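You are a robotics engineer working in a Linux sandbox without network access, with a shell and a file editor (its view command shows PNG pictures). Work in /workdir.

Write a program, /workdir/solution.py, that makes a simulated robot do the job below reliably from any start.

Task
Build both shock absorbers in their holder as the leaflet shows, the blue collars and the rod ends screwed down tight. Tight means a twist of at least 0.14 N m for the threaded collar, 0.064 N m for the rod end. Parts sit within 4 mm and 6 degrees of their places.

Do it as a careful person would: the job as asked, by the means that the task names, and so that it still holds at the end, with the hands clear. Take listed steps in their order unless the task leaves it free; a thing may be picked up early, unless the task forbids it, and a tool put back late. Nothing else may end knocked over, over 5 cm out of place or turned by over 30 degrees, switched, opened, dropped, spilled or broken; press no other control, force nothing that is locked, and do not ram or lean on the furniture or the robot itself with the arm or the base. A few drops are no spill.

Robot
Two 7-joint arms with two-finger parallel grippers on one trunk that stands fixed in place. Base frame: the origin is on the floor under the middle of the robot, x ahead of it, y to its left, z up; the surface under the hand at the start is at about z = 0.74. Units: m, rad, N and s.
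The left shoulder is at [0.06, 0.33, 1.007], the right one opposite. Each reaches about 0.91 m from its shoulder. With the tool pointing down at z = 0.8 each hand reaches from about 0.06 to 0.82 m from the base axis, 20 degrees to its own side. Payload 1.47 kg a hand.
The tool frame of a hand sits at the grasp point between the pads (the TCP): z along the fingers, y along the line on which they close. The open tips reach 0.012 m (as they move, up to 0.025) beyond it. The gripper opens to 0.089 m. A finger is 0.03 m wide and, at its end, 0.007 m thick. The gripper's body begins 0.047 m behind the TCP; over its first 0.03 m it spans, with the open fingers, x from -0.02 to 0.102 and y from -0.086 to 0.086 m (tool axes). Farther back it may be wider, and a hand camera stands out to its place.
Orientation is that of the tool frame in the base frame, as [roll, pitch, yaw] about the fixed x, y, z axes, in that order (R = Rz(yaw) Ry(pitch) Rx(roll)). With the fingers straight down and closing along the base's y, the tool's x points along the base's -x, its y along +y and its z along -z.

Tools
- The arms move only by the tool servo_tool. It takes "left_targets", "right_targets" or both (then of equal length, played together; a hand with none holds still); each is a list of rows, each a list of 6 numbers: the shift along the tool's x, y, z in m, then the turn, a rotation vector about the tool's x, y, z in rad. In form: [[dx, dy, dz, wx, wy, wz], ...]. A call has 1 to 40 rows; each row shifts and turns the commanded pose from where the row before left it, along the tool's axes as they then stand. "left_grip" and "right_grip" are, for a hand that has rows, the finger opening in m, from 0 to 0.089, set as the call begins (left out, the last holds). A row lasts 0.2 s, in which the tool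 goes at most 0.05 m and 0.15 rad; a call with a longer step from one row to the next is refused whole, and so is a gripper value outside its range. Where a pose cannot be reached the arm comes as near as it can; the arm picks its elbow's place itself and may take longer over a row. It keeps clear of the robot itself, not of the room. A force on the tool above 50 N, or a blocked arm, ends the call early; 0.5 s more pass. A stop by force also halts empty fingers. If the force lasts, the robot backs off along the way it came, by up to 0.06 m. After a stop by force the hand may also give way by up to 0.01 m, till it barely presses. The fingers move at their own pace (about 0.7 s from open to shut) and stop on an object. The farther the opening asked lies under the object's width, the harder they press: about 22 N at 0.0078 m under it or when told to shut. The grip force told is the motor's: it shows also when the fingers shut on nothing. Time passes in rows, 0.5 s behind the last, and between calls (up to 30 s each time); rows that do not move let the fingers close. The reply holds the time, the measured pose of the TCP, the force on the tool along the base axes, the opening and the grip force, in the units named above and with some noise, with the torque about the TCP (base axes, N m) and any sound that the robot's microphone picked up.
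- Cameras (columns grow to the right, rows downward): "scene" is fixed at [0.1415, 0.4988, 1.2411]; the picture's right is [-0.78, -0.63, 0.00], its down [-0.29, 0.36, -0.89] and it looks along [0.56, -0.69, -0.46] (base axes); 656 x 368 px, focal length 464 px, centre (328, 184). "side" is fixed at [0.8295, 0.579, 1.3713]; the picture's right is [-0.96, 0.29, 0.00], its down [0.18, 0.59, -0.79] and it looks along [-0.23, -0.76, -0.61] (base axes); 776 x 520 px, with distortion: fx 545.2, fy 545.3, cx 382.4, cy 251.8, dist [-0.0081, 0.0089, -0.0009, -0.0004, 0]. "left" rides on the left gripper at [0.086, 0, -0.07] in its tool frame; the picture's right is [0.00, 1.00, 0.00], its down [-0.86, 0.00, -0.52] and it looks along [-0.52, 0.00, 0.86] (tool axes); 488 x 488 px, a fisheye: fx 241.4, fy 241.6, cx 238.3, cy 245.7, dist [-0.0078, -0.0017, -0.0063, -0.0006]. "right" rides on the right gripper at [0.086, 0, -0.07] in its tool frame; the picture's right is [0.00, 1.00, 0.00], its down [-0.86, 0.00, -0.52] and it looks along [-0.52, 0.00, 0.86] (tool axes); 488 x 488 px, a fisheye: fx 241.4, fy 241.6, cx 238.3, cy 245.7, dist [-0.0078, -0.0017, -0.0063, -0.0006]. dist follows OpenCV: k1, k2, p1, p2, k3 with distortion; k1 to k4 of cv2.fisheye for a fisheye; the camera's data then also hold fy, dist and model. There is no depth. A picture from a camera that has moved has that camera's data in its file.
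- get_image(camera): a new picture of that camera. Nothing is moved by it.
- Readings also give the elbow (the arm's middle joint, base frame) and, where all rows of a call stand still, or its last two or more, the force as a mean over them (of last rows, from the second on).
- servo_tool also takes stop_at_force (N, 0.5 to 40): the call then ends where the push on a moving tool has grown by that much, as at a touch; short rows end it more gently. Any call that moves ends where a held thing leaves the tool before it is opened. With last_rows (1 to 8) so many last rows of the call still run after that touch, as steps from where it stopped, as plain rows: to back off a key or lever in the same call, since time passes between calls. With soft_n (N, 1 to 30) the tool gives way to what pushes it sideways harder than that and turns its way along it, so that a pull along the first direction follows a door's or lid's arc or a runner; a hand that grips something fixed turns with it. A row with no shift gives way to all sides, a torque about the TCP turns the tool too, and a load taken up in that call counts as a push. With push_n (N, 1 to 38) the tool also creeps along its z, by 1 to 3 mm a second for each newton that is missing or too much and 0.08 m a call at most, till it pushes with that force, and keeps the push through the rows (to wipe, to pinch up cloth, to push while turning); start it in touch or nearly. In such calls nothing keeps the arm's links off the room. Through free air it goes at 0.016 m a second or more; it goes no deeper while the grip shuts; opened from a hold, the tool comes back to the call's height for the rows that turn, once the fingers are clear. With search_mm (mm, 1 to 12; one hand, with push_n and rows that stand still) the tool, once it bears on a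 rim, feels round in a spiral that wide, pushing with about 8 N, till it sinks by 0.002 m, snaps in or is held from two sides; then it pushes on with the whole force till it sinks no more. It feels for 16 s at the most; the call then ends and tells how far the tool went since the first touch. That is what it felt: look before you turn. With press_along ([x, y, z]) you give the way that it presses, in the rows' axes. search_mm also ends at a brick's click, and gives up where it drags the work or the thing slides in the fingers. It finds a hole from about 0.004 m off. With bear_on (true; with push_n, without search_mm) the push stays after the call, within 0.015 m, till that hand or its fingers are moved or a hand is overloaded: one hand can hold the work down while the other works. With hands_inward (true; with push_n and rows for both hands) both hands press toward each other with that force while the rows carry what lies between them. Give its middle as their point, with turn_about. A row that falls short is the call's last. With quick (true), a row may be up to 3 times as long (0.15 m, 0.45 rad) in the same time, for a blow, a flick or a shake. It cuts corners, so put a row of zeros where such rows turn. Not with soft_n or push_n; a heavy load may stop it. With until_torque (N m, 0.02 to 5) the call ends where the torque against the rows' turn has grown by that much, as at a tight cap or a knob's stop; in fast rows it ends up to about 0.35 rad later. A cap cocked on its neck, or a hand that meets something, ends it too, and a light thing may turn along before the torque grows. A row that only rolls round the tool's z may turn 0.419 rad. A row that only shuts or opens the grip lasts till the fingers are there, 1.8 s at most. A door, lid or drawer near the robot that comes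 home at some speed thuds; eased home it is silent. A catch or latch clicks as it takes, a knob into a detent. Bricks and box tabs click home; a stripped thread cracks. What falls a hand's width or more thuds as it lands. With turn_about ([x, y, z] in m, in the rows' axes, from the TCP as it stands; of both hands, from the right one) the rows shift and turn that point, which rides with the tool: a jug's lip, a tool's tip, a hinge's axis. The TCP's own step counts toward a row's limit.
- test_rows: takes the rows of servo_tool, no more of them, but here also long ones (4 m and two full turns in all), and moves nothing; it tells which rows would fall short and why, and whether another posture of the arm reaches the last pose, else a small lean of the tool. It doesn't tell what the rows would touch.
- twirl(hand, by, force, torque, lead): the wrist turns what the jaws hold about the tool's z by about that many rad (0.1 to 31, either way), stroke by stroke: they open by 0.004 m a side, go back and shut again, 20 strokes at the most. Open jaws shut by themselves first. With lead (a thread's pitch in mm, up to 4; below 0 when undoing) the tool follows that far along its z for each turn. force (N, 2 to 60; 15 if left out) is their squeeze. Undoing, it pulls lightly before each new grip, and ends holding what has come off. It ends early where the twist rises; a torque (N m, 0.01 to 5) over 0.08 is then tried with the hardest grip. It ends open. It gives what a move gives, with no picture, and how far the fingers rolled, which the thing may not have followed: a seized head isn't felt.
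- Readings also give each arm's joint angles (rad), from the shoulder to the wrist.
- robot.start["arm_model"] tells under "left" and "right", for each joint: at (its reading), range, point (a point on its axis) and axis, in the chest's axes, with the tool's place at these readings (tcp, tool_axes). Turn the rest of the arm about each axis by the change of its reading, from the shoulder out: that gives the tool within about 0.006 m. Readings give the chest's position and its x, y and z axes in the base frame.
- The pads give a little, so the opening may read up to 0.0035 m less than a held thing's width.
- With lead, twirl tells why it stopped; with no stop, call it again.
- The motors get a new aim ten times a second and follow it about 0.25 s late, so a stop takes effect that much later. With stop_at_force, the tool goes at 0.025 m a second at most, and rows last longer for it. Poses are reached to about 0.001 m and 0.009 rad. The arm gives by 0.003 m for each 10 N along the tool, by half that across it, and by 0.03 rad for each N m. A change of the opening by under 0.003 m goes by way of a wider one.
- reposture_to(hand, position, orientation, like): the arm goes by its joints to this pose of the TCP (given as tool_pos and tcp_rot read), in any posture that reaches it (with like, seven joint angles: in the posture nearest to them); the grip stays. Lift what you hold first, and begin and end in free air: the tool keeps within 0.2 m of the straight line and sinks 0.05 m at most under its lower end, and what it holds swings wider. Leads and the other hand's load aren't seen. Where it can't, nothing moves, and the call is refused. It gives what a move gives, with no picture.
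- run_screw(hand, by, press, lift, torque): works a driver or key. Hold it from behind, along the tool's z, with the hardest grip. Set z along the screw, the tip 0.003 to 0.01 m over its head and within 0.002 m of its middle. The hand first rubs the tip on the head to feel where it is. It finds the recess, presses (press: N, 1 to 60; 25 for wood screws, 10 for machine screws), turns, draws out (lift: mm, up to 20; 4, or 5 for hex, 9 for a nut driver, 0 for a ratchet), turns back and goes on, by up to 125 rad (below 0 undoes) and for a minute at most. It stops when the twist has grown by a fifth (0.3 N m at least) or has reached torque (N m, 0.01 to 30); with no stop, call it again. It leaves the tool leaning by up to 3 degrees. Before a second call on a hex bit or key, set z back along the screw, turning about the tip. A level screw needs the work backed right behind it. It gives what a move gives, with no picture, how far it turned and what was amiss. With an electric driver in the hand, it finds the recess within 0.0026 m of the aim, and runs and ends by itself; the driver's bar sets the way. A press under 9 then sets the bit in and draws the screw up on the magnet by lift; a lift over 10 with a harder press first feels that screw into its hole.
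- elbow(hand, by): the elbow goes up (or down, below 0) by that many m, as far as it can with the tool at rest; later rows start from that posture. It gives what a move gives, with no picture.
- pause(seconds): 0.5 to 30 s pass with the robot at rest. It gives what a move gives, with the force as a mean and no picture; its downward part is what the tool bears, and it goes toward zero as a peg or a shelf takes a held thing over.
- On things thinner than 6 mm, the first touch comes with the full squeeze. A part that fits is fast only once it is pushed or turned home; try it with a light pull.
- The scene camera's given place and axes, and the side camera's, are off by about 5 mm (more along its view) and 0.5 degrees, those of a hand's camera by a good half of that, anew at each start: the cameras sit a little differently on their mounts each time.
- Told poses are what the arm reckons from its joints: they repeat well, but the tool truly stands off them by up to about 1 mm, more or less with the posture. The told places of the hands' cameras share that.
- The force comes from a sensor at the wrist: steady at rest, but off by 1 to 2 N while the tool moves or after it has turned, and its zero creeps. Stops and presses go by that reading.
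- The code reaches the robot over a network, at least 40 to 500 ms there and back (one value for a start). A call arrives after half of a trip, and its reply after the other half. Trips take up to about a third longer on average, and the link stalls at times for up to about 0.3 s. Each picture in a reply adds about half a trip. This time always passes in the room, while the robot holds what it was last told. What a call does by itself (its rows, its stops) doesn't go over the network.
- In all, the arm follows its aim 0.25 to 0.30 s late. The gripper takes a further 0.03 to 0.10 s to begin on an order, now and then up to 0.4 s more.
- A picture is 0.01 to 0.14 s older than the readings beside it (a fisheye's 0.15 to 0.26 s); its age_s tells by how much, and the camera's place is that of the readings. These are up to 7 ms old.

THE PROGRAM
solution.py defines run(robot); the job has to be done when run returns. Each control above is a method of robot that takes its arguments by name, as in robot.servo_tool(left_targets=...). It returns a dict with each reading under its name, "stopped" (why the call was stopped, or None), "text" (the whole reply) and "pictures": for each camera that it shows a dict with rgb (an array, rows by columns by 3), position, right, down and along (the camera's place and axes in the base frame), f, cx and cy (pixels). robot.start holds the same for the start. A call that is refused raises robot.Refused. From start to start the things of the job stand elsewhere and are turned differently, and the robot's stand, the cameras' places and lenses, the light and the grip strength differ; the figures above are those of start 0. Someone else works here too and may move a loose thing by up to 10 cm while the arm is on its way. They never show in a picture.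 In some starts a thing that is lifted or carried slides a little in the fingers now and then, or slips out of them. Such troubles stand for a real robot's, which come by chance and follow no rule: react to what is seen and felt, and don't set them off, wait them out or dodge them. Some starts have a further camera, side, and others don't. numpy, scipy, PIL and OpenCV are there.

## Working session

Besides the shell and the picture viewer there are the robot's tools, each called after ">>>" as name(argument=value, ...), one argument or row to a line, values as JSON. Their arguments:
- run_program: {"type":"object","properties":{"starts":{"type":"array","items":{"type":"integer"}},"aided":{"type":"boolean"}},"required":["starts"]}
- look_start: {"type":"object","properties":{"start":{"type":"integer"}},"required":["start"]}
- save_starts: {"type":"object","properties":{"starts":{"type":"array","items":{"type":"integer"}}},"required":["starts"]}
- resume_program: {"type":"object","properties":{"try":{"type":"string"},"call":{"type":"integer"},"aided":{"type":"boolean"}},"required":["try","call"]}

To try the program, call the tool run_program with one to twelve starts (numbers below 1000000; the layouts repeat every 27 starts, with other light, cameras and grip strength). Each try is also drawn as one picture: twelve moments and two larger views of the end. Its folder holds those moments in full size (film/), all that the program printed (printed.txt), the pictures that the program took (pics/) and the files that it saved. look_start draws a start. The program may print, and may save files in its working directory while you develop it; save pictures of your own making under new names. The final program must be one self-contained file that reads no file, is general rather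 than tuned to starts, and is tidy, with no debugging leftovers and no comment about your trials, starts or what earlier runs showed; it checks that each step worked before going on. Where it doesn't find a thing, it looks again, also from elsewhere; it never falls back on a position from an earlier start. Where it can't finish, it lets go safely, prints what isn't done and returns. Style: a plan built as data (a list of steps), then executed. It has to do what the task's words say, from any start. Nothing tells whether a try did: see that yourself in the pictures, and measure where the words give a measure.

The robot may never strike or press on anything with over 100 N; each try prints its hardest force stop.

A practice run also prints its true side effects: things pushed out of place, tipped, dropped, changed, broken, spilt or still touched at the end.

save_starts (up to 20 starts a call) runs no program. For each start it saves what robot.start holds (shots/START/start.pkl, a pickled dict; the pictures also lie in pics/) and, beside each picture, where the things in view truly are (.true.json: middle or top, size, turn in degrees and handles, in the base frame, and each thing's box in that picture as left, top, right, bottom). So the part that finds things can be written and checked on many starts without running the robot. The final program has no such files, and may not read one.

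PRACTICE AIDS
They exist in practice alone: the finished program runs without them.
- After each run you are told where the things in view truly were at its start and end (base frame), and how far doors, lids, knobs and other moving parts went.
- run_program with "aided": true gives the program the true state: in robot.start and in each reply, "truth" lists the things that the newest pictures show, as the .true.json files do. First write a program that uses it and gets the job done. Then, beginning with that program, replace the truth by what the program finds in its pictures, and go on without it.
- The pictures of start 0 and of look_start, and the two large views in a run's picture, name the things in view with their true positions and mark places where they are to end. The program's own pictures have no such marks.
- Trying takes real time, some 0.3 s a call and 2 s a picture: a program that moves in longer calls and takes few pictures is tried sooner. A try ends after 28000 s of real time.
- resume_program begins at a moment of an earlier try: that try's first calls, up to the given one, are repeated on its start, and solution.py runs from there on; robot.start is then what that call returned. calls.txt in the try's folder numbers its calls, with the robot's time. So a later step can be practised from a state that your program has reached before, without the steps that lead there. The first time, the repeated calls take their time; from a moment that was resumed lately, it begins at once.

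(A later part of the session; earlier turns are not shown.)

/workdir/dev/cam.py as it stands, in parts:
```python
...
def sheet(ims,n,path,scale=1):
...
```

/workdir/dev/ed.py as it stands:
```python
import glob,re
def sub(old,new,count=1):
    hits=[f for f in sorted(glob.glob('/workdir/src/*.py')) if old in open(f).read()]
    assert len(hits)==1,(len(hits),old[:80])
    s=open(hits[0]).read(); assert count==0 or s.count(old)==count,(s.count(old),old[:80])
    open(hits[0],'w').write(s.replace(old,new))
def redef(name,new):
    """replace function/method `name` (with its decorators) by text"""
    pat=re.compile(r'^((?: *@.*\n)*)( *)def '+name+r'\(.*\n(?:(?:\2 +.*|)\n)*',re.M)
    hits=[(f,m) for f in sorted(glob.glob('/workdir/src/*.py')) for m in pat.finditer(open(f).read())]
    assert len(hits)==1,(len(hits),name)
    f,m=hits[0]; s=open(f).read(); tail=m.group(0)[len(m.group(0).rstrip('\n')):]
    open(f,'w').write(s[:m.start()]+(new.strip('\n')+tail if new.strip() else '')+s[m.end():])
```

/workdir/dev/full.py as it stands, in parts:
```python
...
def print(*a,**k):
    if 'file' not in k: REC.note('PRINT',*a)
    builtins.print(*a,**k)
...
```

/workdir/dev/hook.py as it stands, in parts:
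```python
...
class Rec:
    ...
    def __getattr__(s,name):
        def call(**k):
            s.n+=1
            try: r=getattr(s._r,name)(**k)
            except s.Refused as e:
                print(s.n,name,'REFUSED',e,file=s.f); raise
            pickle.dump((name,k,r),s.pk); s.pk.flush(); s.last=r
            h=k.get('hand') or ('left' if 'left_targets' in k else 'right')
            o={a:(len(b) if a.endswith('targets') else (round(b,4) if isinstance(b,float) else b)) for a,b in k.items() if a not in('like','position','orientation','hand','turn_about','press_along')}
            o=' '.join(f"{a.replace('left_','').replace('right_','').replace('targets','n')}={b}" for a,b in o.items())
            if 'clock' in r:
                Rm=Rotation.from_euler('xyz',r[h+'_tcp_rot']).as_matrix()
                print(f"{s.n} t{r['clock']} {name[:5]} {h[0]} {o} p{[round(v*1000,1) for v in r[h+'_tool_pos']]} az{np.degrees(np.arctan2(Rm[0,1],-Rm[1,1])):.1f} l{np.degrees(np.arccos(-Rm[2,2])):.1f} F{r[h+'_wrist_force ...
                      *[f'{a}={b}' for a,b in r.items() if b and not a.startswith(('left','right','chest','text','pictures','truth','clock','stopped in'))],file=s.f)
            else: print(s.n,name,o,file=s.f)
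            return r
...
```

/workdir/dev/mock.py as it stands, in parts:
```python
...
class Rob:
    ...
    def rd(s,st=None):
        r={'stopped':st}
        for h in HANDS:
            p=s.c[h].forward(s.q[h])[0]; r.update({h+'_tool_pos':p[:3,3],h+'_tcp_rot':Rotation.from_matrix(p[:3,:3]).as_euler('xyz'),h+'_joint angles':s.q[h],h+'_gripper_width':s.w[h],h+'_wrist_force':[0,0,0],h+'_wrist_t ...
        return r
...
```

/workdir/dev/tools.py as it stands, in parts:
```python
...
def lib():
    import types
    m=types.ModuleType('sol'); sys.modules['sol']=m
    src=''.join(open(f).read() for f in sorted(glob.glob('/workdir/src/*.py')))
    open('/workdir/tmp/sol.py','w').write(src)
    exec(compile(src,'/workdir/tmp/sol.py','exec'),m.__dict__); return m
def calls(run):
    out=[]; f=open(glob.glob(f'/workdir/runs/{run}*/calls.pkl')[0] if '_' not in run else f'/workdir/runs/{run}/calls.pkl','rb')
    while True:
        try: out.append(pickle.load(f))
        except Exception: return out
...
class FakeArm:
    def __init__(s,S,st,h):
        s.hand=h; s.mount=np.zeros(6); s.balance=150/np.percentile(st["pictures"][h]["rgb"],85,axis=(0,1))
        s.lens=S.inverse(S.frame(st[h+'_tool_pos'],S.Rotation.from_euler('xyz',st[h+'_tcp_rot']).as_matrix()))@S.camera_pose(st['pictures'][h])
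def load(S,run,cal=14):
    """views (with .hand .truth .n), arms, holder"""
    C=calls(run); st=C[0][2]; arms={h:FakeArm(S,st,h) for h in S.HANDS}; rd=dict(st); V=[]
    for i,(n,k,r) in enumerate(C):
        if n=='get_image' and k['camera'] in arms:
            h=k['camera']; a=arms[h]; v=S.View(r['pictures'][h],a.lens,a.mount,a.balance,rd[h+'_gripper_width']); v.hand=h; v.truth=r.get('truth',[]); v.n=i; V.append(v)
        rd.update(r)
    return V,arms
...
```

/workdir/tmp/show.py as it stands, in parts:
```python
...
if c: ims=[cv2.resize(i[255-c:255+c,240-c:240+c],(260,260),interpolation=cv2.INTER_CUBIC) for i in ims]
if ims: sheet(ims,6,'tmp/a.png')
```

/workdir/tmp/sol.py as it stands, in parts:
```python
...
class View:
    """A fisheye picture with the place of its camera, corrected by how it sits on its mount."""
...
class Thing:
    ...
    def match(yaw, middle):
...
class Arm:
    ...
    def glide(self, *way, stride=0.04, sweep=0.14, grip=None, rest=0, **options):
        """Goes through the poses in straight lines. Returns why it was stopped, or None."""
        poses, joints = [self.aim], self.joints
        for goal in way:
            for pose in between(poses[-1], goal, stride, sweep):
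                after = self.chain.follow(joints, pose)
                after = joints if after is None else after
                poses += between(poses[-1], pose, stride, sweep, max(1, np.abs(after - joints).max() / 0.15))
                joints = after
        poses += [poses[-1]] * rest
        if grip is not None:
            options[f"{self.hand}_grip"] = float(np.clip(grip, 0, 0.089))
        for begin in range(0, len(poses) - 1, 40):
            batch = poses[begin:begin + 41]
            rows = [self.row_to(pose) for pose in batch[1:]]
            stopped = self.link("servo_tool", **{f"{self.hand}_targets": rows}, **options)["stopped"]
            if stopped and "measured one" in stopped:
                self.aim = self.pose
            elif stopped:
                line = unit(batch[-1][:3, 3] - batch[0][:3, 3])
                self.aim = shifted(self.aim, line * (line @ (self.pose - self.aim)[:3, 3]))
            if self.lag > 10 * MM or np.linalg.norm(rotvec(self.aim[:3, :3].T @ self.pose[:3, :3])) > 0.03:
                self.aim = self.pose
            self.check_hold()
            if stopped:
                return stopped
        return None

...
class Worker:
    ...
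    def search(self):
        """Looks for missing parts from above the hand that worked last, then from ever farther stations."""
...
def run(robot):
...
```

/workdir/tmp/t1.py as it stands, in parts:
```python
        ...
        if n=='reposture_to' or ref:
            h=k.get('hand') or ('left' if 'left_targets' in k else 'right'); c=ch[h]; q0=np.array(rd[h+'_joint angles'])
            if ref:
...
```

```bash
cd /workdir
for s in 7 9 10 12 17 21 22; do grep -B3 -m2 "no longer\|lies diff\|sits bad" runs/026_start$s/calls.log | grep -v '^[0-9]* t\|^--' | cut -c1-70 | sed 's/get_image camera=//; s/# PRINT.*: the//' | tr '\n' ' '; echo "[$s]"; done; grep -h '# sight' runs/026*/calls.log | sed 's/\[[-0-9., ]*\] z\[[-0-9., ]*\]//; s/# sight//; s/true yaw.*//; s/ yaw0.0//; s/True//' | sort | awk '{k=$1" "$2; $1=$2=""; a[k]=a[k] $0} END{for(k in a) print k, a[k]}' | sed 's/  err//g; s/, -*0.[05]\]/]/g; s/, /,/g'
```

```text
619 left # identify coil spring 0.41  coil spring is no longer where  [7]
425 left # identify spring cup 0.42  spring cup is no longer where it  431 left # identify spring cup 0.35  spring cup is no longer where it  [9]
394 right # identify coil spring 0.25  coil spring is no longer where  402 right # identify coil spring 0.21  coil spring is no longer where  [10]
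92 left # identify shock body 0.69  shock body lies differently 96 left # identify shock body 0.60  shock body lies differently [12]
407 right # identify spring cup 0.54  spring cup lies differently [17]
332 left # fit 0.40 moved [-0.  -1.1 -0. ] [-0.  0. -0.]  preload spacer sits badly in  452 left # identify spring cup 0.38  spring cup is no longer where it  [21]
239 left # identify threaded collar 0.00  threaded collar is no longer where i [22]
spring cup [0.5,-4.4]  False err[-1.4,-14.4,10.5]
bump stop [-0.5,0.7][-0.6,-1.1][-0.8,1.7][-1.0,-0.2][-1.1,0.3][-1.2,-0.9][-2.1,1.2][0.3,0.2][0.7,-0.2][0.9,-0.1][1.3,1.3][1.6,1.8]  yaw15.0 err[0.6,1.4]
preload spacer [-0.1,1.2][-0.3,-0.3][-0.4,-0.7][-0.4,0.5][-0.4,0.6][-1.0,0.1][-1.4,0.0][-1.5,-1.2][-1.5,1.2][0.0,0.2][0.1,-0.4][0.2,0.8][1.0,-1.4]  yaw-180.0 err[-0.6,0.1]  yaw30.0 err[-0.1,0.2]
shock body [-0.1,0.5][-0.2,-0.3][-0.3,-1.4][-0.3,1.6][-0.6,-2.6][-0.6,0.9][-0.7,0.4][-1.1,-0.3][-1.6,-0.7][0.0,-1.7][0.3,-1.2][0.4,-0.6][0.5,-1.3][0.9,0.1]
rod end   yaw106.5 err[-1.7,-0.8]  yaw34.5 err[-0.9,-1.2]  yaw49.5 err[-0.9,-1.0]  yaw66.0 err[-0.6,-0.1]  yaw87.0 err[-0.3,-0.1]
coil spring [-0.0,-0.5][-0.1,-0.2][-0.1,0.5][-0.2,0.1][-0.2,2.6][-0.3,0.9][-0.5,0.4][-0.5,1.1][-0.6,0.6][-1.0,-0.5][-1.0,0.8][-1.2,1.3][-1.8,-3.0,-0.7][-1.8,-3.1,-0.7][-15.1,10.1,0.3][-2.4,-3.4,-0.7][-2.6,-3.5,-0.7][-23.9,15.9,0.3][-24.6,15.8,0.3][-24.7,14.1,-0.7][0.2,-0.3][0.3,-1.8]  yaw-180.0 err[-0.3,-1.6]  yaw-180.0 err[-1.1,-0.8]  yaw-180.0 err[-1.7,0.1]  yaw-180.0 err[0.5,-0.9]  False err[-17.0,8.6,0.3]  False err[-21.1,13.6,0.3]  False err[-27.0,17.6,-0.7]  False err[-3.3,-4.4,-0.7]
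threaded collar [-0.0,0.9][-0.0,2.1][-0.1,0.2][-0.3,-0.0][-0.3,-0.8][-0.3,0.7][-0.4,-1.2][-0.9,-0.3][-1.1,0.5][-1.2,-0.2][0.5,-0.9][0.5,0.0][2.1,1.4]  yaw-150.0 err[-0.3,-0.0]  yaw-180.0 err[0.0,-0.4]
```

```bash
cd /workdir && cat >> dev/tools.py <<'EOF'
def numbers(run): return [0]+[int(l.split()[0]) for l in open(f'/workdir/runs/{run}/calls.log') if l[0].isdigit() and 'REFUSED' not in l]
def calib(S,run):
    """(arms dict with mount/balance/lens, bench) from the first state after the survey"""
    import re
    fs=sorted(glob.glob(f'/workdir/runs/{run}/state*.pkl'),key=lambda f:int(re.findall(r'\d+',f)[-1])); return state(S,fs[min(1,len(fs)-1)])
def state(S,f):
    ids={**{k.name:k for k in S.KINDS},**{f'{k.name}{i}':l for k in S.KINDS for i,l in enumerate(k.lies)}}
    class U(pickle.Unpickler):
        def persistent_load(s,k): return None if k=='link' else getattr(S,k[6:]) if k.startswith('class:') else ids[k]
    return U(open(f,'rb')).load()[1]
def pics(S,run,want=None):
    """calibrated views by logged call number"""
    C=calls(run); N=numbers(run); arms={a.hand:a for a in calib(S,run)['arms']}; rd={}; V={}
    for n,(name,k,r) in zip(N,C):
        if name=='get_image' and (want is None or n in want):
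            h=k['camera']; a=arms[h]; v=V[n]=S.View(r['pictures'][h],a.lens,a.mount,a.balance,rd[h+'_gripper_width']); v.hand=h; v.truth=r.get('truth',[]); v.n=n; v.w=rd[h+'_gripper_width']; v.args=(r['pictures'][h],a.lens,a.mount,a.balance,v.w)
        rd.update(r)
    return V
EOF
cat > tmp/pics.py <<'EOF'
# pics.py cols half run:n[:layer] ...
from tools import *
S=lib(); ims=[]; c=int(sys.argv[2])
for a in sys.argv[3:]:
    run,n,*l=a.split(':'); run=run.replace('_','_start'); v=pics(S,run,[int(n)])[int(n)]
    for im in [v.raw]+[np.dstack([v.layers[...,int(k)]]*3)*255 for k in l]:
        i=np.uint8(im)
        if c: i=cv2.resize(i[max(0,245-c):245+c,240-c:240+c],(280,280),interpolation=cv2.INTER_CUBIC)
        cv2.putText(i,a,(2,14),0,0.5,(255,255,0)); ims.append(i)
sheet(ims,int(sys.argv[1]),'tmp/a.png')
EOF
./py tmp/pics.py 4 130 026_7:619:2 026_10:394:2 026_9:425:4 026_17:407:4 026_21:452:4 026_12:92 026_22:239
```

```text
(no output)
```

View /workdir/tmp/a.png

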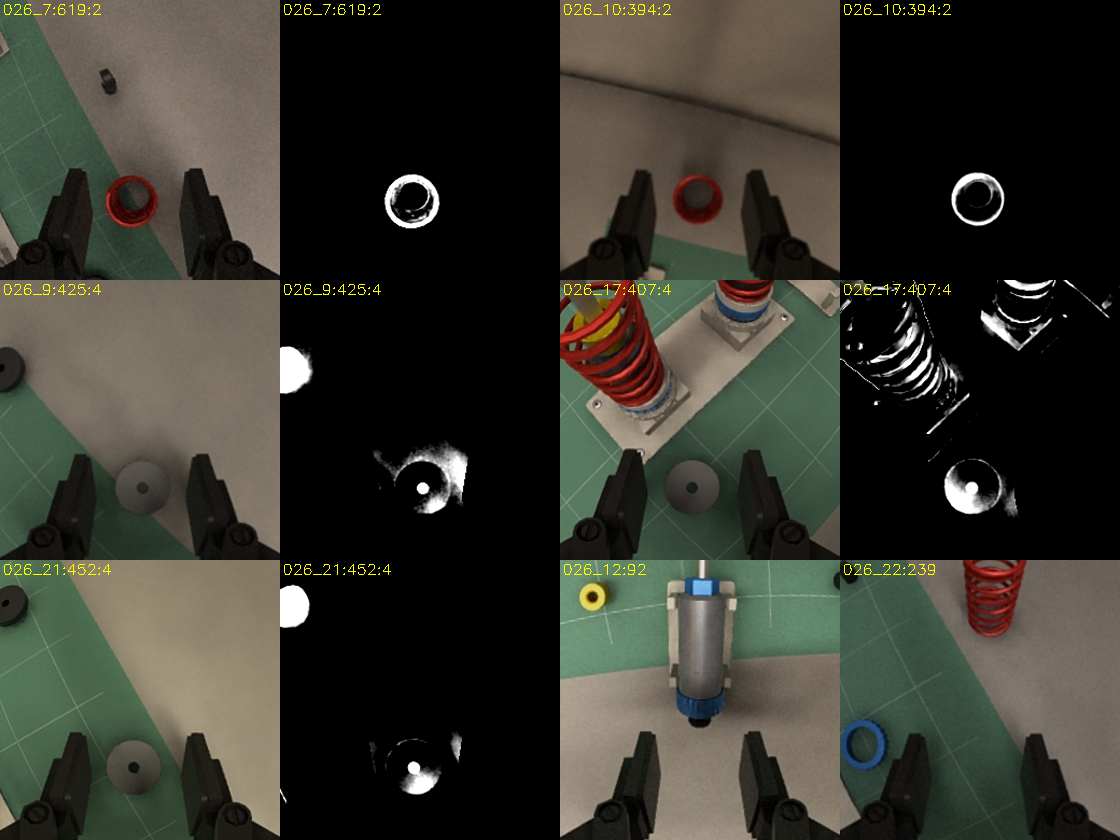

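```bash
cd /workdir && cat > tmp/holds.py <<'EOF'
import sys,re,glob,collections,numpy as np
D=collections.defaultdict(list)
for f in sorted(sum([glob.glob(f'runs/{a}*/calls.log') for a in sys.argv[1:]],[])):
    L=open(f).read().split('\n')
    for i,l in enumerate(L):
        m=re.match(r'# (hold|sight) ([a-z ]+) (?:True |False )?\[.* z(\[.*?\]).*err(\[.*?\]) true yaw\S+ tilt(\d+)',l)
        if m:
            sh=re.search(r'(\d\.\d\d)',L[i-1]); rod=re.search(r'fit (\d\.\d\d)',L[i+1]); z=eval(m[3])
            D[m[1]+' '+m[2]].append([float(sh[1]) if sh else 9,np.hypot(*eval(m[4])[:2]),eval(m[4])[2],np.degrees(np.arcsin(min(1,np.hypot(*z[:2]))))-int(m[5]),float(rod[1]) if rod else 9])
for k,v in sorted(D.items()):
    v=np.array(v); P=lambda c:np.percentile(v[:,c],[0,50,100]).round(2 if c in(0,4) else 1)
    print(f'{k:22}',len(v),'share',P(0),'xy',P(1),'z',P(2),'tilt',P(3),'rod',P(4)[:2])
EOF
./py tmp/holds.py 026; cat > tmp/steps.py <<'EOF'
import sys,re,glob
for f in sorted(sum([glob.glob(f'runs/{a}*/calls.log') for a in sys.argv[1:]],[])):
    out=[]; 
    for l in open(f):
        m=re.match(r'# ===== (.*) \(after call (\d+)',l)
        if m: w=m[1].split(); out.append([w[0][0]+(w[2][0].upper() if len(w)>3 else '')+w[-1][:3],int(m[2]),0,''])
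        if 'as much as was asked' in l: out[-1][2]+=1
        if 'PRINT' in l and 'Both' not in l: out[-1][3]+='!'
    print(f.split('/')[1].replace('start',''),*[f'{a}{n}:{t}{e}' for a,n,t,e in out[1:]])
EOF
./py tmp/steps.py 026; for a in "12 430" "17 188"; do set -- $a; N=$(grep -n 'passed its limit' runs/026_start$1/calls.log | head -1| cut -d: -f1); T=1 ./lg 026_start$1 $((N-3)) $((N+1)); done
```

```text
hold bump stop         12 share [0.46 0.62 0.92] xy [0.3 0.9 1.8] z [-0.7 -0.1  0.9] tilt [-0.8  0.1  0.3] rod [0.71 1.  ]
hold coil spring       9 share [0.51 0.69 0.77] xy [0.4 0.7 1.5] z [-0.8  0.3  1. ] tilt [0.5 0.9 1. ] rod [1. 1.]
hold preload spacer    12 share [0.41 0.51 0.58] xy [0.3 1.1 2.2] z [-1.1  0.2  1.3] tilt [0.1 0.1 0.2] rod [0.92 1.  ]
hold shock body        29 share [0.43 0.65 0.92] xy [0.2 1.1 2.9] z [-3.2 -0.2  2.7] tilt [-2.9 -0.4  1.7] rod [9. 9.]
hold threaded collar   13 share [0.6  0.66 0.74] xy [0.3 0.9 2. ] z [-1.   0.   0.4] tilt [-0.9  0.1  0.5] rod [0.98 1.  ]
sight bump stop        13 share [0.68 0.73 0.78] xy [0.4 1.3 2.4] z [0. 0. 0.] tilt [0. 0. 0.] rod [9. 9.]
sight coil spring      30 share [0.43 0.57 0.68] xy [ 0.2  1.7 32.2] z [-0.7  0.5  0.5] tilt [-2.  0.  0.] rod [9. 9.]
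sight preload spacer   15 share [0.58 0.82 0.85] xy [0.2 0.8 1.9] z [0. 0. 0.] tilt [0. 0. 0.] rod [9. 9.]
sight rod end          5 share [0.7  0.77 0.8 ] xy [0.3 1.3 1.9] z [0.5 0.5 0.5] tilt [0. 0. 0.] rod [9. 9.]
sight shock body       14 share [0.59 0.66 0.8 ] xy [0.4 1.2 2.7] z [0. 0. 0.] tilt [-1.6  0.   0. ] rod [9. 9.]
sight spring cup       2 share [0.65 0.73 0.8 ] xy [ 4.4  9.4 14.5] z [ 0.5  5.5 10.5] tilt [ 0. 45. 90.] rod [9. 9.]
sight threaded collar  15 share [0.65 0.81 0.86] xy [0.2 0.9 2.5] z [0.5 0.5 0.5] tilt [0. 0. 0.] rod [9. 9.]
026_10 mroo35:2 sLbod63:2 sRbod97:2 fLcol126:1 tLcol143:0 fRcol211:1 tRcol229:0 fLspa298:1 fRspa317:1 fLsto337:1 fRsto354:1 fLspr371:1 fRspr390:0!!!!!!!
026_12 mroo35:2 sLbod59:2 sRbod89:13!!! fLcol156:1 tLcol174:0 fRcol248:2! tRcol279:0 fLspa453:1 fRspa473:1 fLsto493:1 fRsto513:1 fLspr532:1 fRspr549:4!!!!!!!
026_17 mroo35:1 sLbod48:2 sRbod78:2 fLcol107:1 tLcol123:0 fRcol197:1 tRcol215:0 fLspa295:1 fRspa315:1 fLsto333:1 fRsto350:1 fLspr365:1 fRspr386:1 fLcup403:0!!!!!!!
026_19 mroo35:1!!!!!!!!!!!!!
026_21 mroo35:2 sLbod59:2 sRbod89:2 fLcol120:6 tLcol156:0 fRcol228:2! tRcol262:0 fLspa322:3! fRspa360:1 fLsto378:1 fRsto396:1 fLspr412:1 fRspr429:1 fLcup448:0!!!!!!!
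026_22 mroo35:2! sLbod66:2 sRbod97:2 fLcol125:1 tLcol141:0 fRcol235:0!!!!!!!
026_7 mroo35:3 sLbod74:2 sRbod105:3 fLcol137:4 tLcol168:0 fRcol314:1 tRcol332:0 fLspa521:1 fRspa538:1 fLsto554:1 fRsto572:1 fLspr592:1 fRspr615:4!!!!!!!
026_9 mroo36:1 sLbod50:2 sRbod82:2 fLcol112:1 tLcol131:0 fRcol205:1 tRcol221:0 fLspa296:1 fRspa314:2! fLsto349:2 fRsto374:1 fLspr390:1 fRspr405:1 fLcup421:0!!!!!!!
426 r n=3 grip=0.0 p[631.9,-106.6,801.7] az111.3 l40.0 F[0.4,-0.4,-0.6] T[0.11,0.05,0.02] w34.0/26.8 
427 r n=1 grip=0.043 p[631.9,-106.6,801.7] az111.3 l40.0 F[0.1,-0.7,-0.7] T[0.15,0.04,-0.02] w43.1/0.0 
428 r n=5 p[634.4,-105.0,800.9] az135.3 l39.9 F[-0.1,-0.1,-0.2] T[0.02,-0.02,-0.01] w43.1/0.0 
429 r n=1 grip=0.031 p[633.1,-105.5,801.0] az135.4 l40.1 F[0.4,0.4,0.0] T[-0.03,0.02,0.02] w34.4/0.1 STOP row 1: the force on the tool passed its limit at 50 N (the readings are from after t
430 r n=15 until_torque=0.168 grip=0.0 p[627.9,-107.0,801.6] az65.0 l39.9 F[0.7,-1.2,-2.2] T[0.38,0.05,0.15] w34.8/27.8 STOP row 14: the torque grew by the amount asked
185 r n=14 until_torque=0.168 grip=0.0 p[627.6,-11.4,800.7] az-75.8 l39.3 F[1.0,0.0,0.5] T[0.06,0.06,-0.02] w34.8/20.2
186 r n=1 grip=0.043 p[626.7,-12.0,800.8] az-75.6 l39.3 F[0.3,0.4,0.8] T[0.01,0.08,-0.05] w42.8/0.1
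187 r n=12 p[623.1,-17.1,801.1] az-5.8 l40.1 F[0.2,0.2,0.2] T[-0.03,0.03,-0.03] w42.8/0.0
188 r n=1 grip=0.031 p[624.2,-17.8,801.3] az-5.7 l40.4 F[2.1,0.0,1.4] T[-0.08,-0.06,-0.01] w34.4/7.8 STOP row 1: the force on the tool passed its limit at 50 N (the readings are from after t
189 r n=14 until_torque=0.168 grip=0.0 p[625.5,-14.4,800.5] az-42.6 l40.1 F[1.8,-0.1,0.3] T[0.01,-0.04,0.02] w34.4/20.0 STOP row 9: the torque grew by the amount asked
```

```bash
cd /workdir && cat > tmp/twist.py <<'EOF'
from tools import *
import re
for run in sys.argv[1:]:
  run=run.replace('_','_start'); C=calls(run); N=numbers(run); txt=open(f'runs/{run}/calls.log').read()
  st=re.findall(r'===== (.*) \(after call (\d+)',txt)+[('',99999)]
  for (t,a),(_,b) in zip(st,st[1:]):
    if not('tighten' in t and 'collar' in t): continue
    out=[]; foot=None
    for n,(name,k,r) in zip(N,C):
        if not int(a)<n<=int(b) or name!='servo_tool': continue
        h='left' if 'left_targets' in k else 'right'; g=k.get(h+'_grip')
        if g is None: continue
        T=[x for x in r.get('truth',[]) if x['name']=='threaded collar']; c=min(T,key=lambda x:np.linalg.norm(np.subtract(x['centre'],r[h+'_tool_pos']))) if T else None
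        foot=np.array(c['centre'] if c else r[h+'_tool_pos']); tw=round(100*(np.array(r[h+'_wrist_torque'])+np.cross(np.array(r[h+'_tool_pos'])-foot,r[h+'_wrist_force']))[2])
        if 0<g<0.0335: out.append(f'[{tw}')
        elif not out: continue
        elif g==0: out[-1]+=(' S'+(re.findall(r'\d+',r['stopped'])[0] if r['stopped'] else '')) if 'until_torque' in k else f' {tw}'; ff=r[h+'_finger_force']
        else: out[-1]+=f' o{tw} y{c["yaw"]:.0f}]' if c else f' o{tw}]'
    print(run,t[12:17],len(out),ff,''.join(out[max(0,min(i for i,o in enumerate(out+['S1']) if re.search(r'S\d',o))-0):][:14]))
EOF
./py tmp/twist.py 026_7 026_12 026_17 026_9
```

```text
026_start7 left  20 26.6 [2 S14 o13 y90][0 1 2 1 0 3 5 2 3 2 o0 y67][0 S o13 y-12][1 S14 o17 y-93][-1 1 2 1 3 2 3 3 1 4 o2 y-116][-1 S14 o11 y177][2 1 3 3 5 4 6 3 4 5 o4 y154][-1 S14 o11 y79][3 5 4 3 5 6 6 6 7 6 o3 y53][2 S14 o13 y-20][-1 -1 1 1 1 6 5 4 4 4 o3 y-40][-1 S o11 y-122][-1 S o16 y158][0 S14 o13 y84]
026_start7 right 24 26.7 [-2 S13 o16 y-22][1 1 1 2 1 3 4 1 5 3 o4 y-45][1 S14 o17 y-113][-2 -1 1 3 -1 2 0 3 2 3 o0 y-136][-1 S14 o16 y159][0 1 2 2 2 1 0 3 2 4 o0 y137][-2 S12 o15 y74][0 2 2 5 5 4 4 6 7 7 o5 y56][2 S15 o19 y-20][2 1 2 2 4 4 2 6 4 6 o3 y-44][-1 S15 o20 y-116][-4 1 4 4 4 2 3 2 1 4 o4 y-141][1 S13 o15 y158][-3 2 0 2 3 2 4 3 5 5 o2 y134]
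026_start12 left  17 26.7 [1 S9 o-1 y83][1 8 29 o-1 y82]
026_start12 right 22 26.7 [-1 S14 o16 y162][1 2 3 1 3 6 3 4 4 5 o2 y140][1 S14 o17 y62][2 0 3 3 2 3 2 7 4 6 o3 y47][0 S14 o16 y-26][0 1 3 2 2 1 1 2 3 4 o1 y-50][-1 S14 o18 y-121][2 1 1 1 1 4 4 2 2 2 o1 y-159][-3 S15 o14 y119][0 2 2 1 3 3 2 3 3 5 o0 y95][1 S15 o16 y20][-2 0 1 0 0 0 5 2 3 4 o3 y-4][2 S15 o18 y-82][-1 0 1 -1 0 0 2 1 1 1 o-1 y-103]
026_start17 left  17 19.9 [-1 S9 o0 y84][1 2 18 23 o-1 y80]
026_start17 right 17 20.5 [-3 S4 o-4 y-22][1 3 1 4 0 -4 -2 0 -4 -6 o-8 y-45][1 S o-21 y-124][4 S o-23 y157][-5 S o-24 y78][4 S o-27 y-7][-2 S o-21 y-88][1 S o-22 y-164][0 S o-28 y114][2 S14 o-24 y82][-3 22 o-6 y81]
026_start9 left  17 20.2 [6 S12 o-7 y63][-3 27 o-2 y63]
026_start9 right 15 18.5 [2 S12 o3 y89][-1 11 9 7 0 1 6 15 19 22 o-1 y85]
```

```bash
cd /workdir && ls && wc -l src/*.py dev/*.py
```

```text
dev
lg
mk
mockall
pics
py
runs
shots
show
solution.py
src
start0
tmp
   111 src/a_head.py
    71 src/b_parts.py
   244 src/c_vision.py
   132 src/d_find.py
   273 src/e_arm.py
   194 src/f_bench.py
   249 src/g_job.py
   264 src/h_build.py
    48 dev/ba.py
    63 dev/cam.py
     2 dev/common.py
    24 dev/e1.py
    24 dev/e2.py
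    26 dev/e3.py
    36 dev/e4.py
    16 dev/e5.py
     9 dev/e6.py
    10 dev/e7.py
    16 dev/e8.py
    13 dev/ed.py
    59 dev/full.py
    29 dev/hook.py
    39 dev/kin0.py
    43 dev/lib0.py
    72 dev/mock.py
    60 dev/tools.py
  2127 total
```

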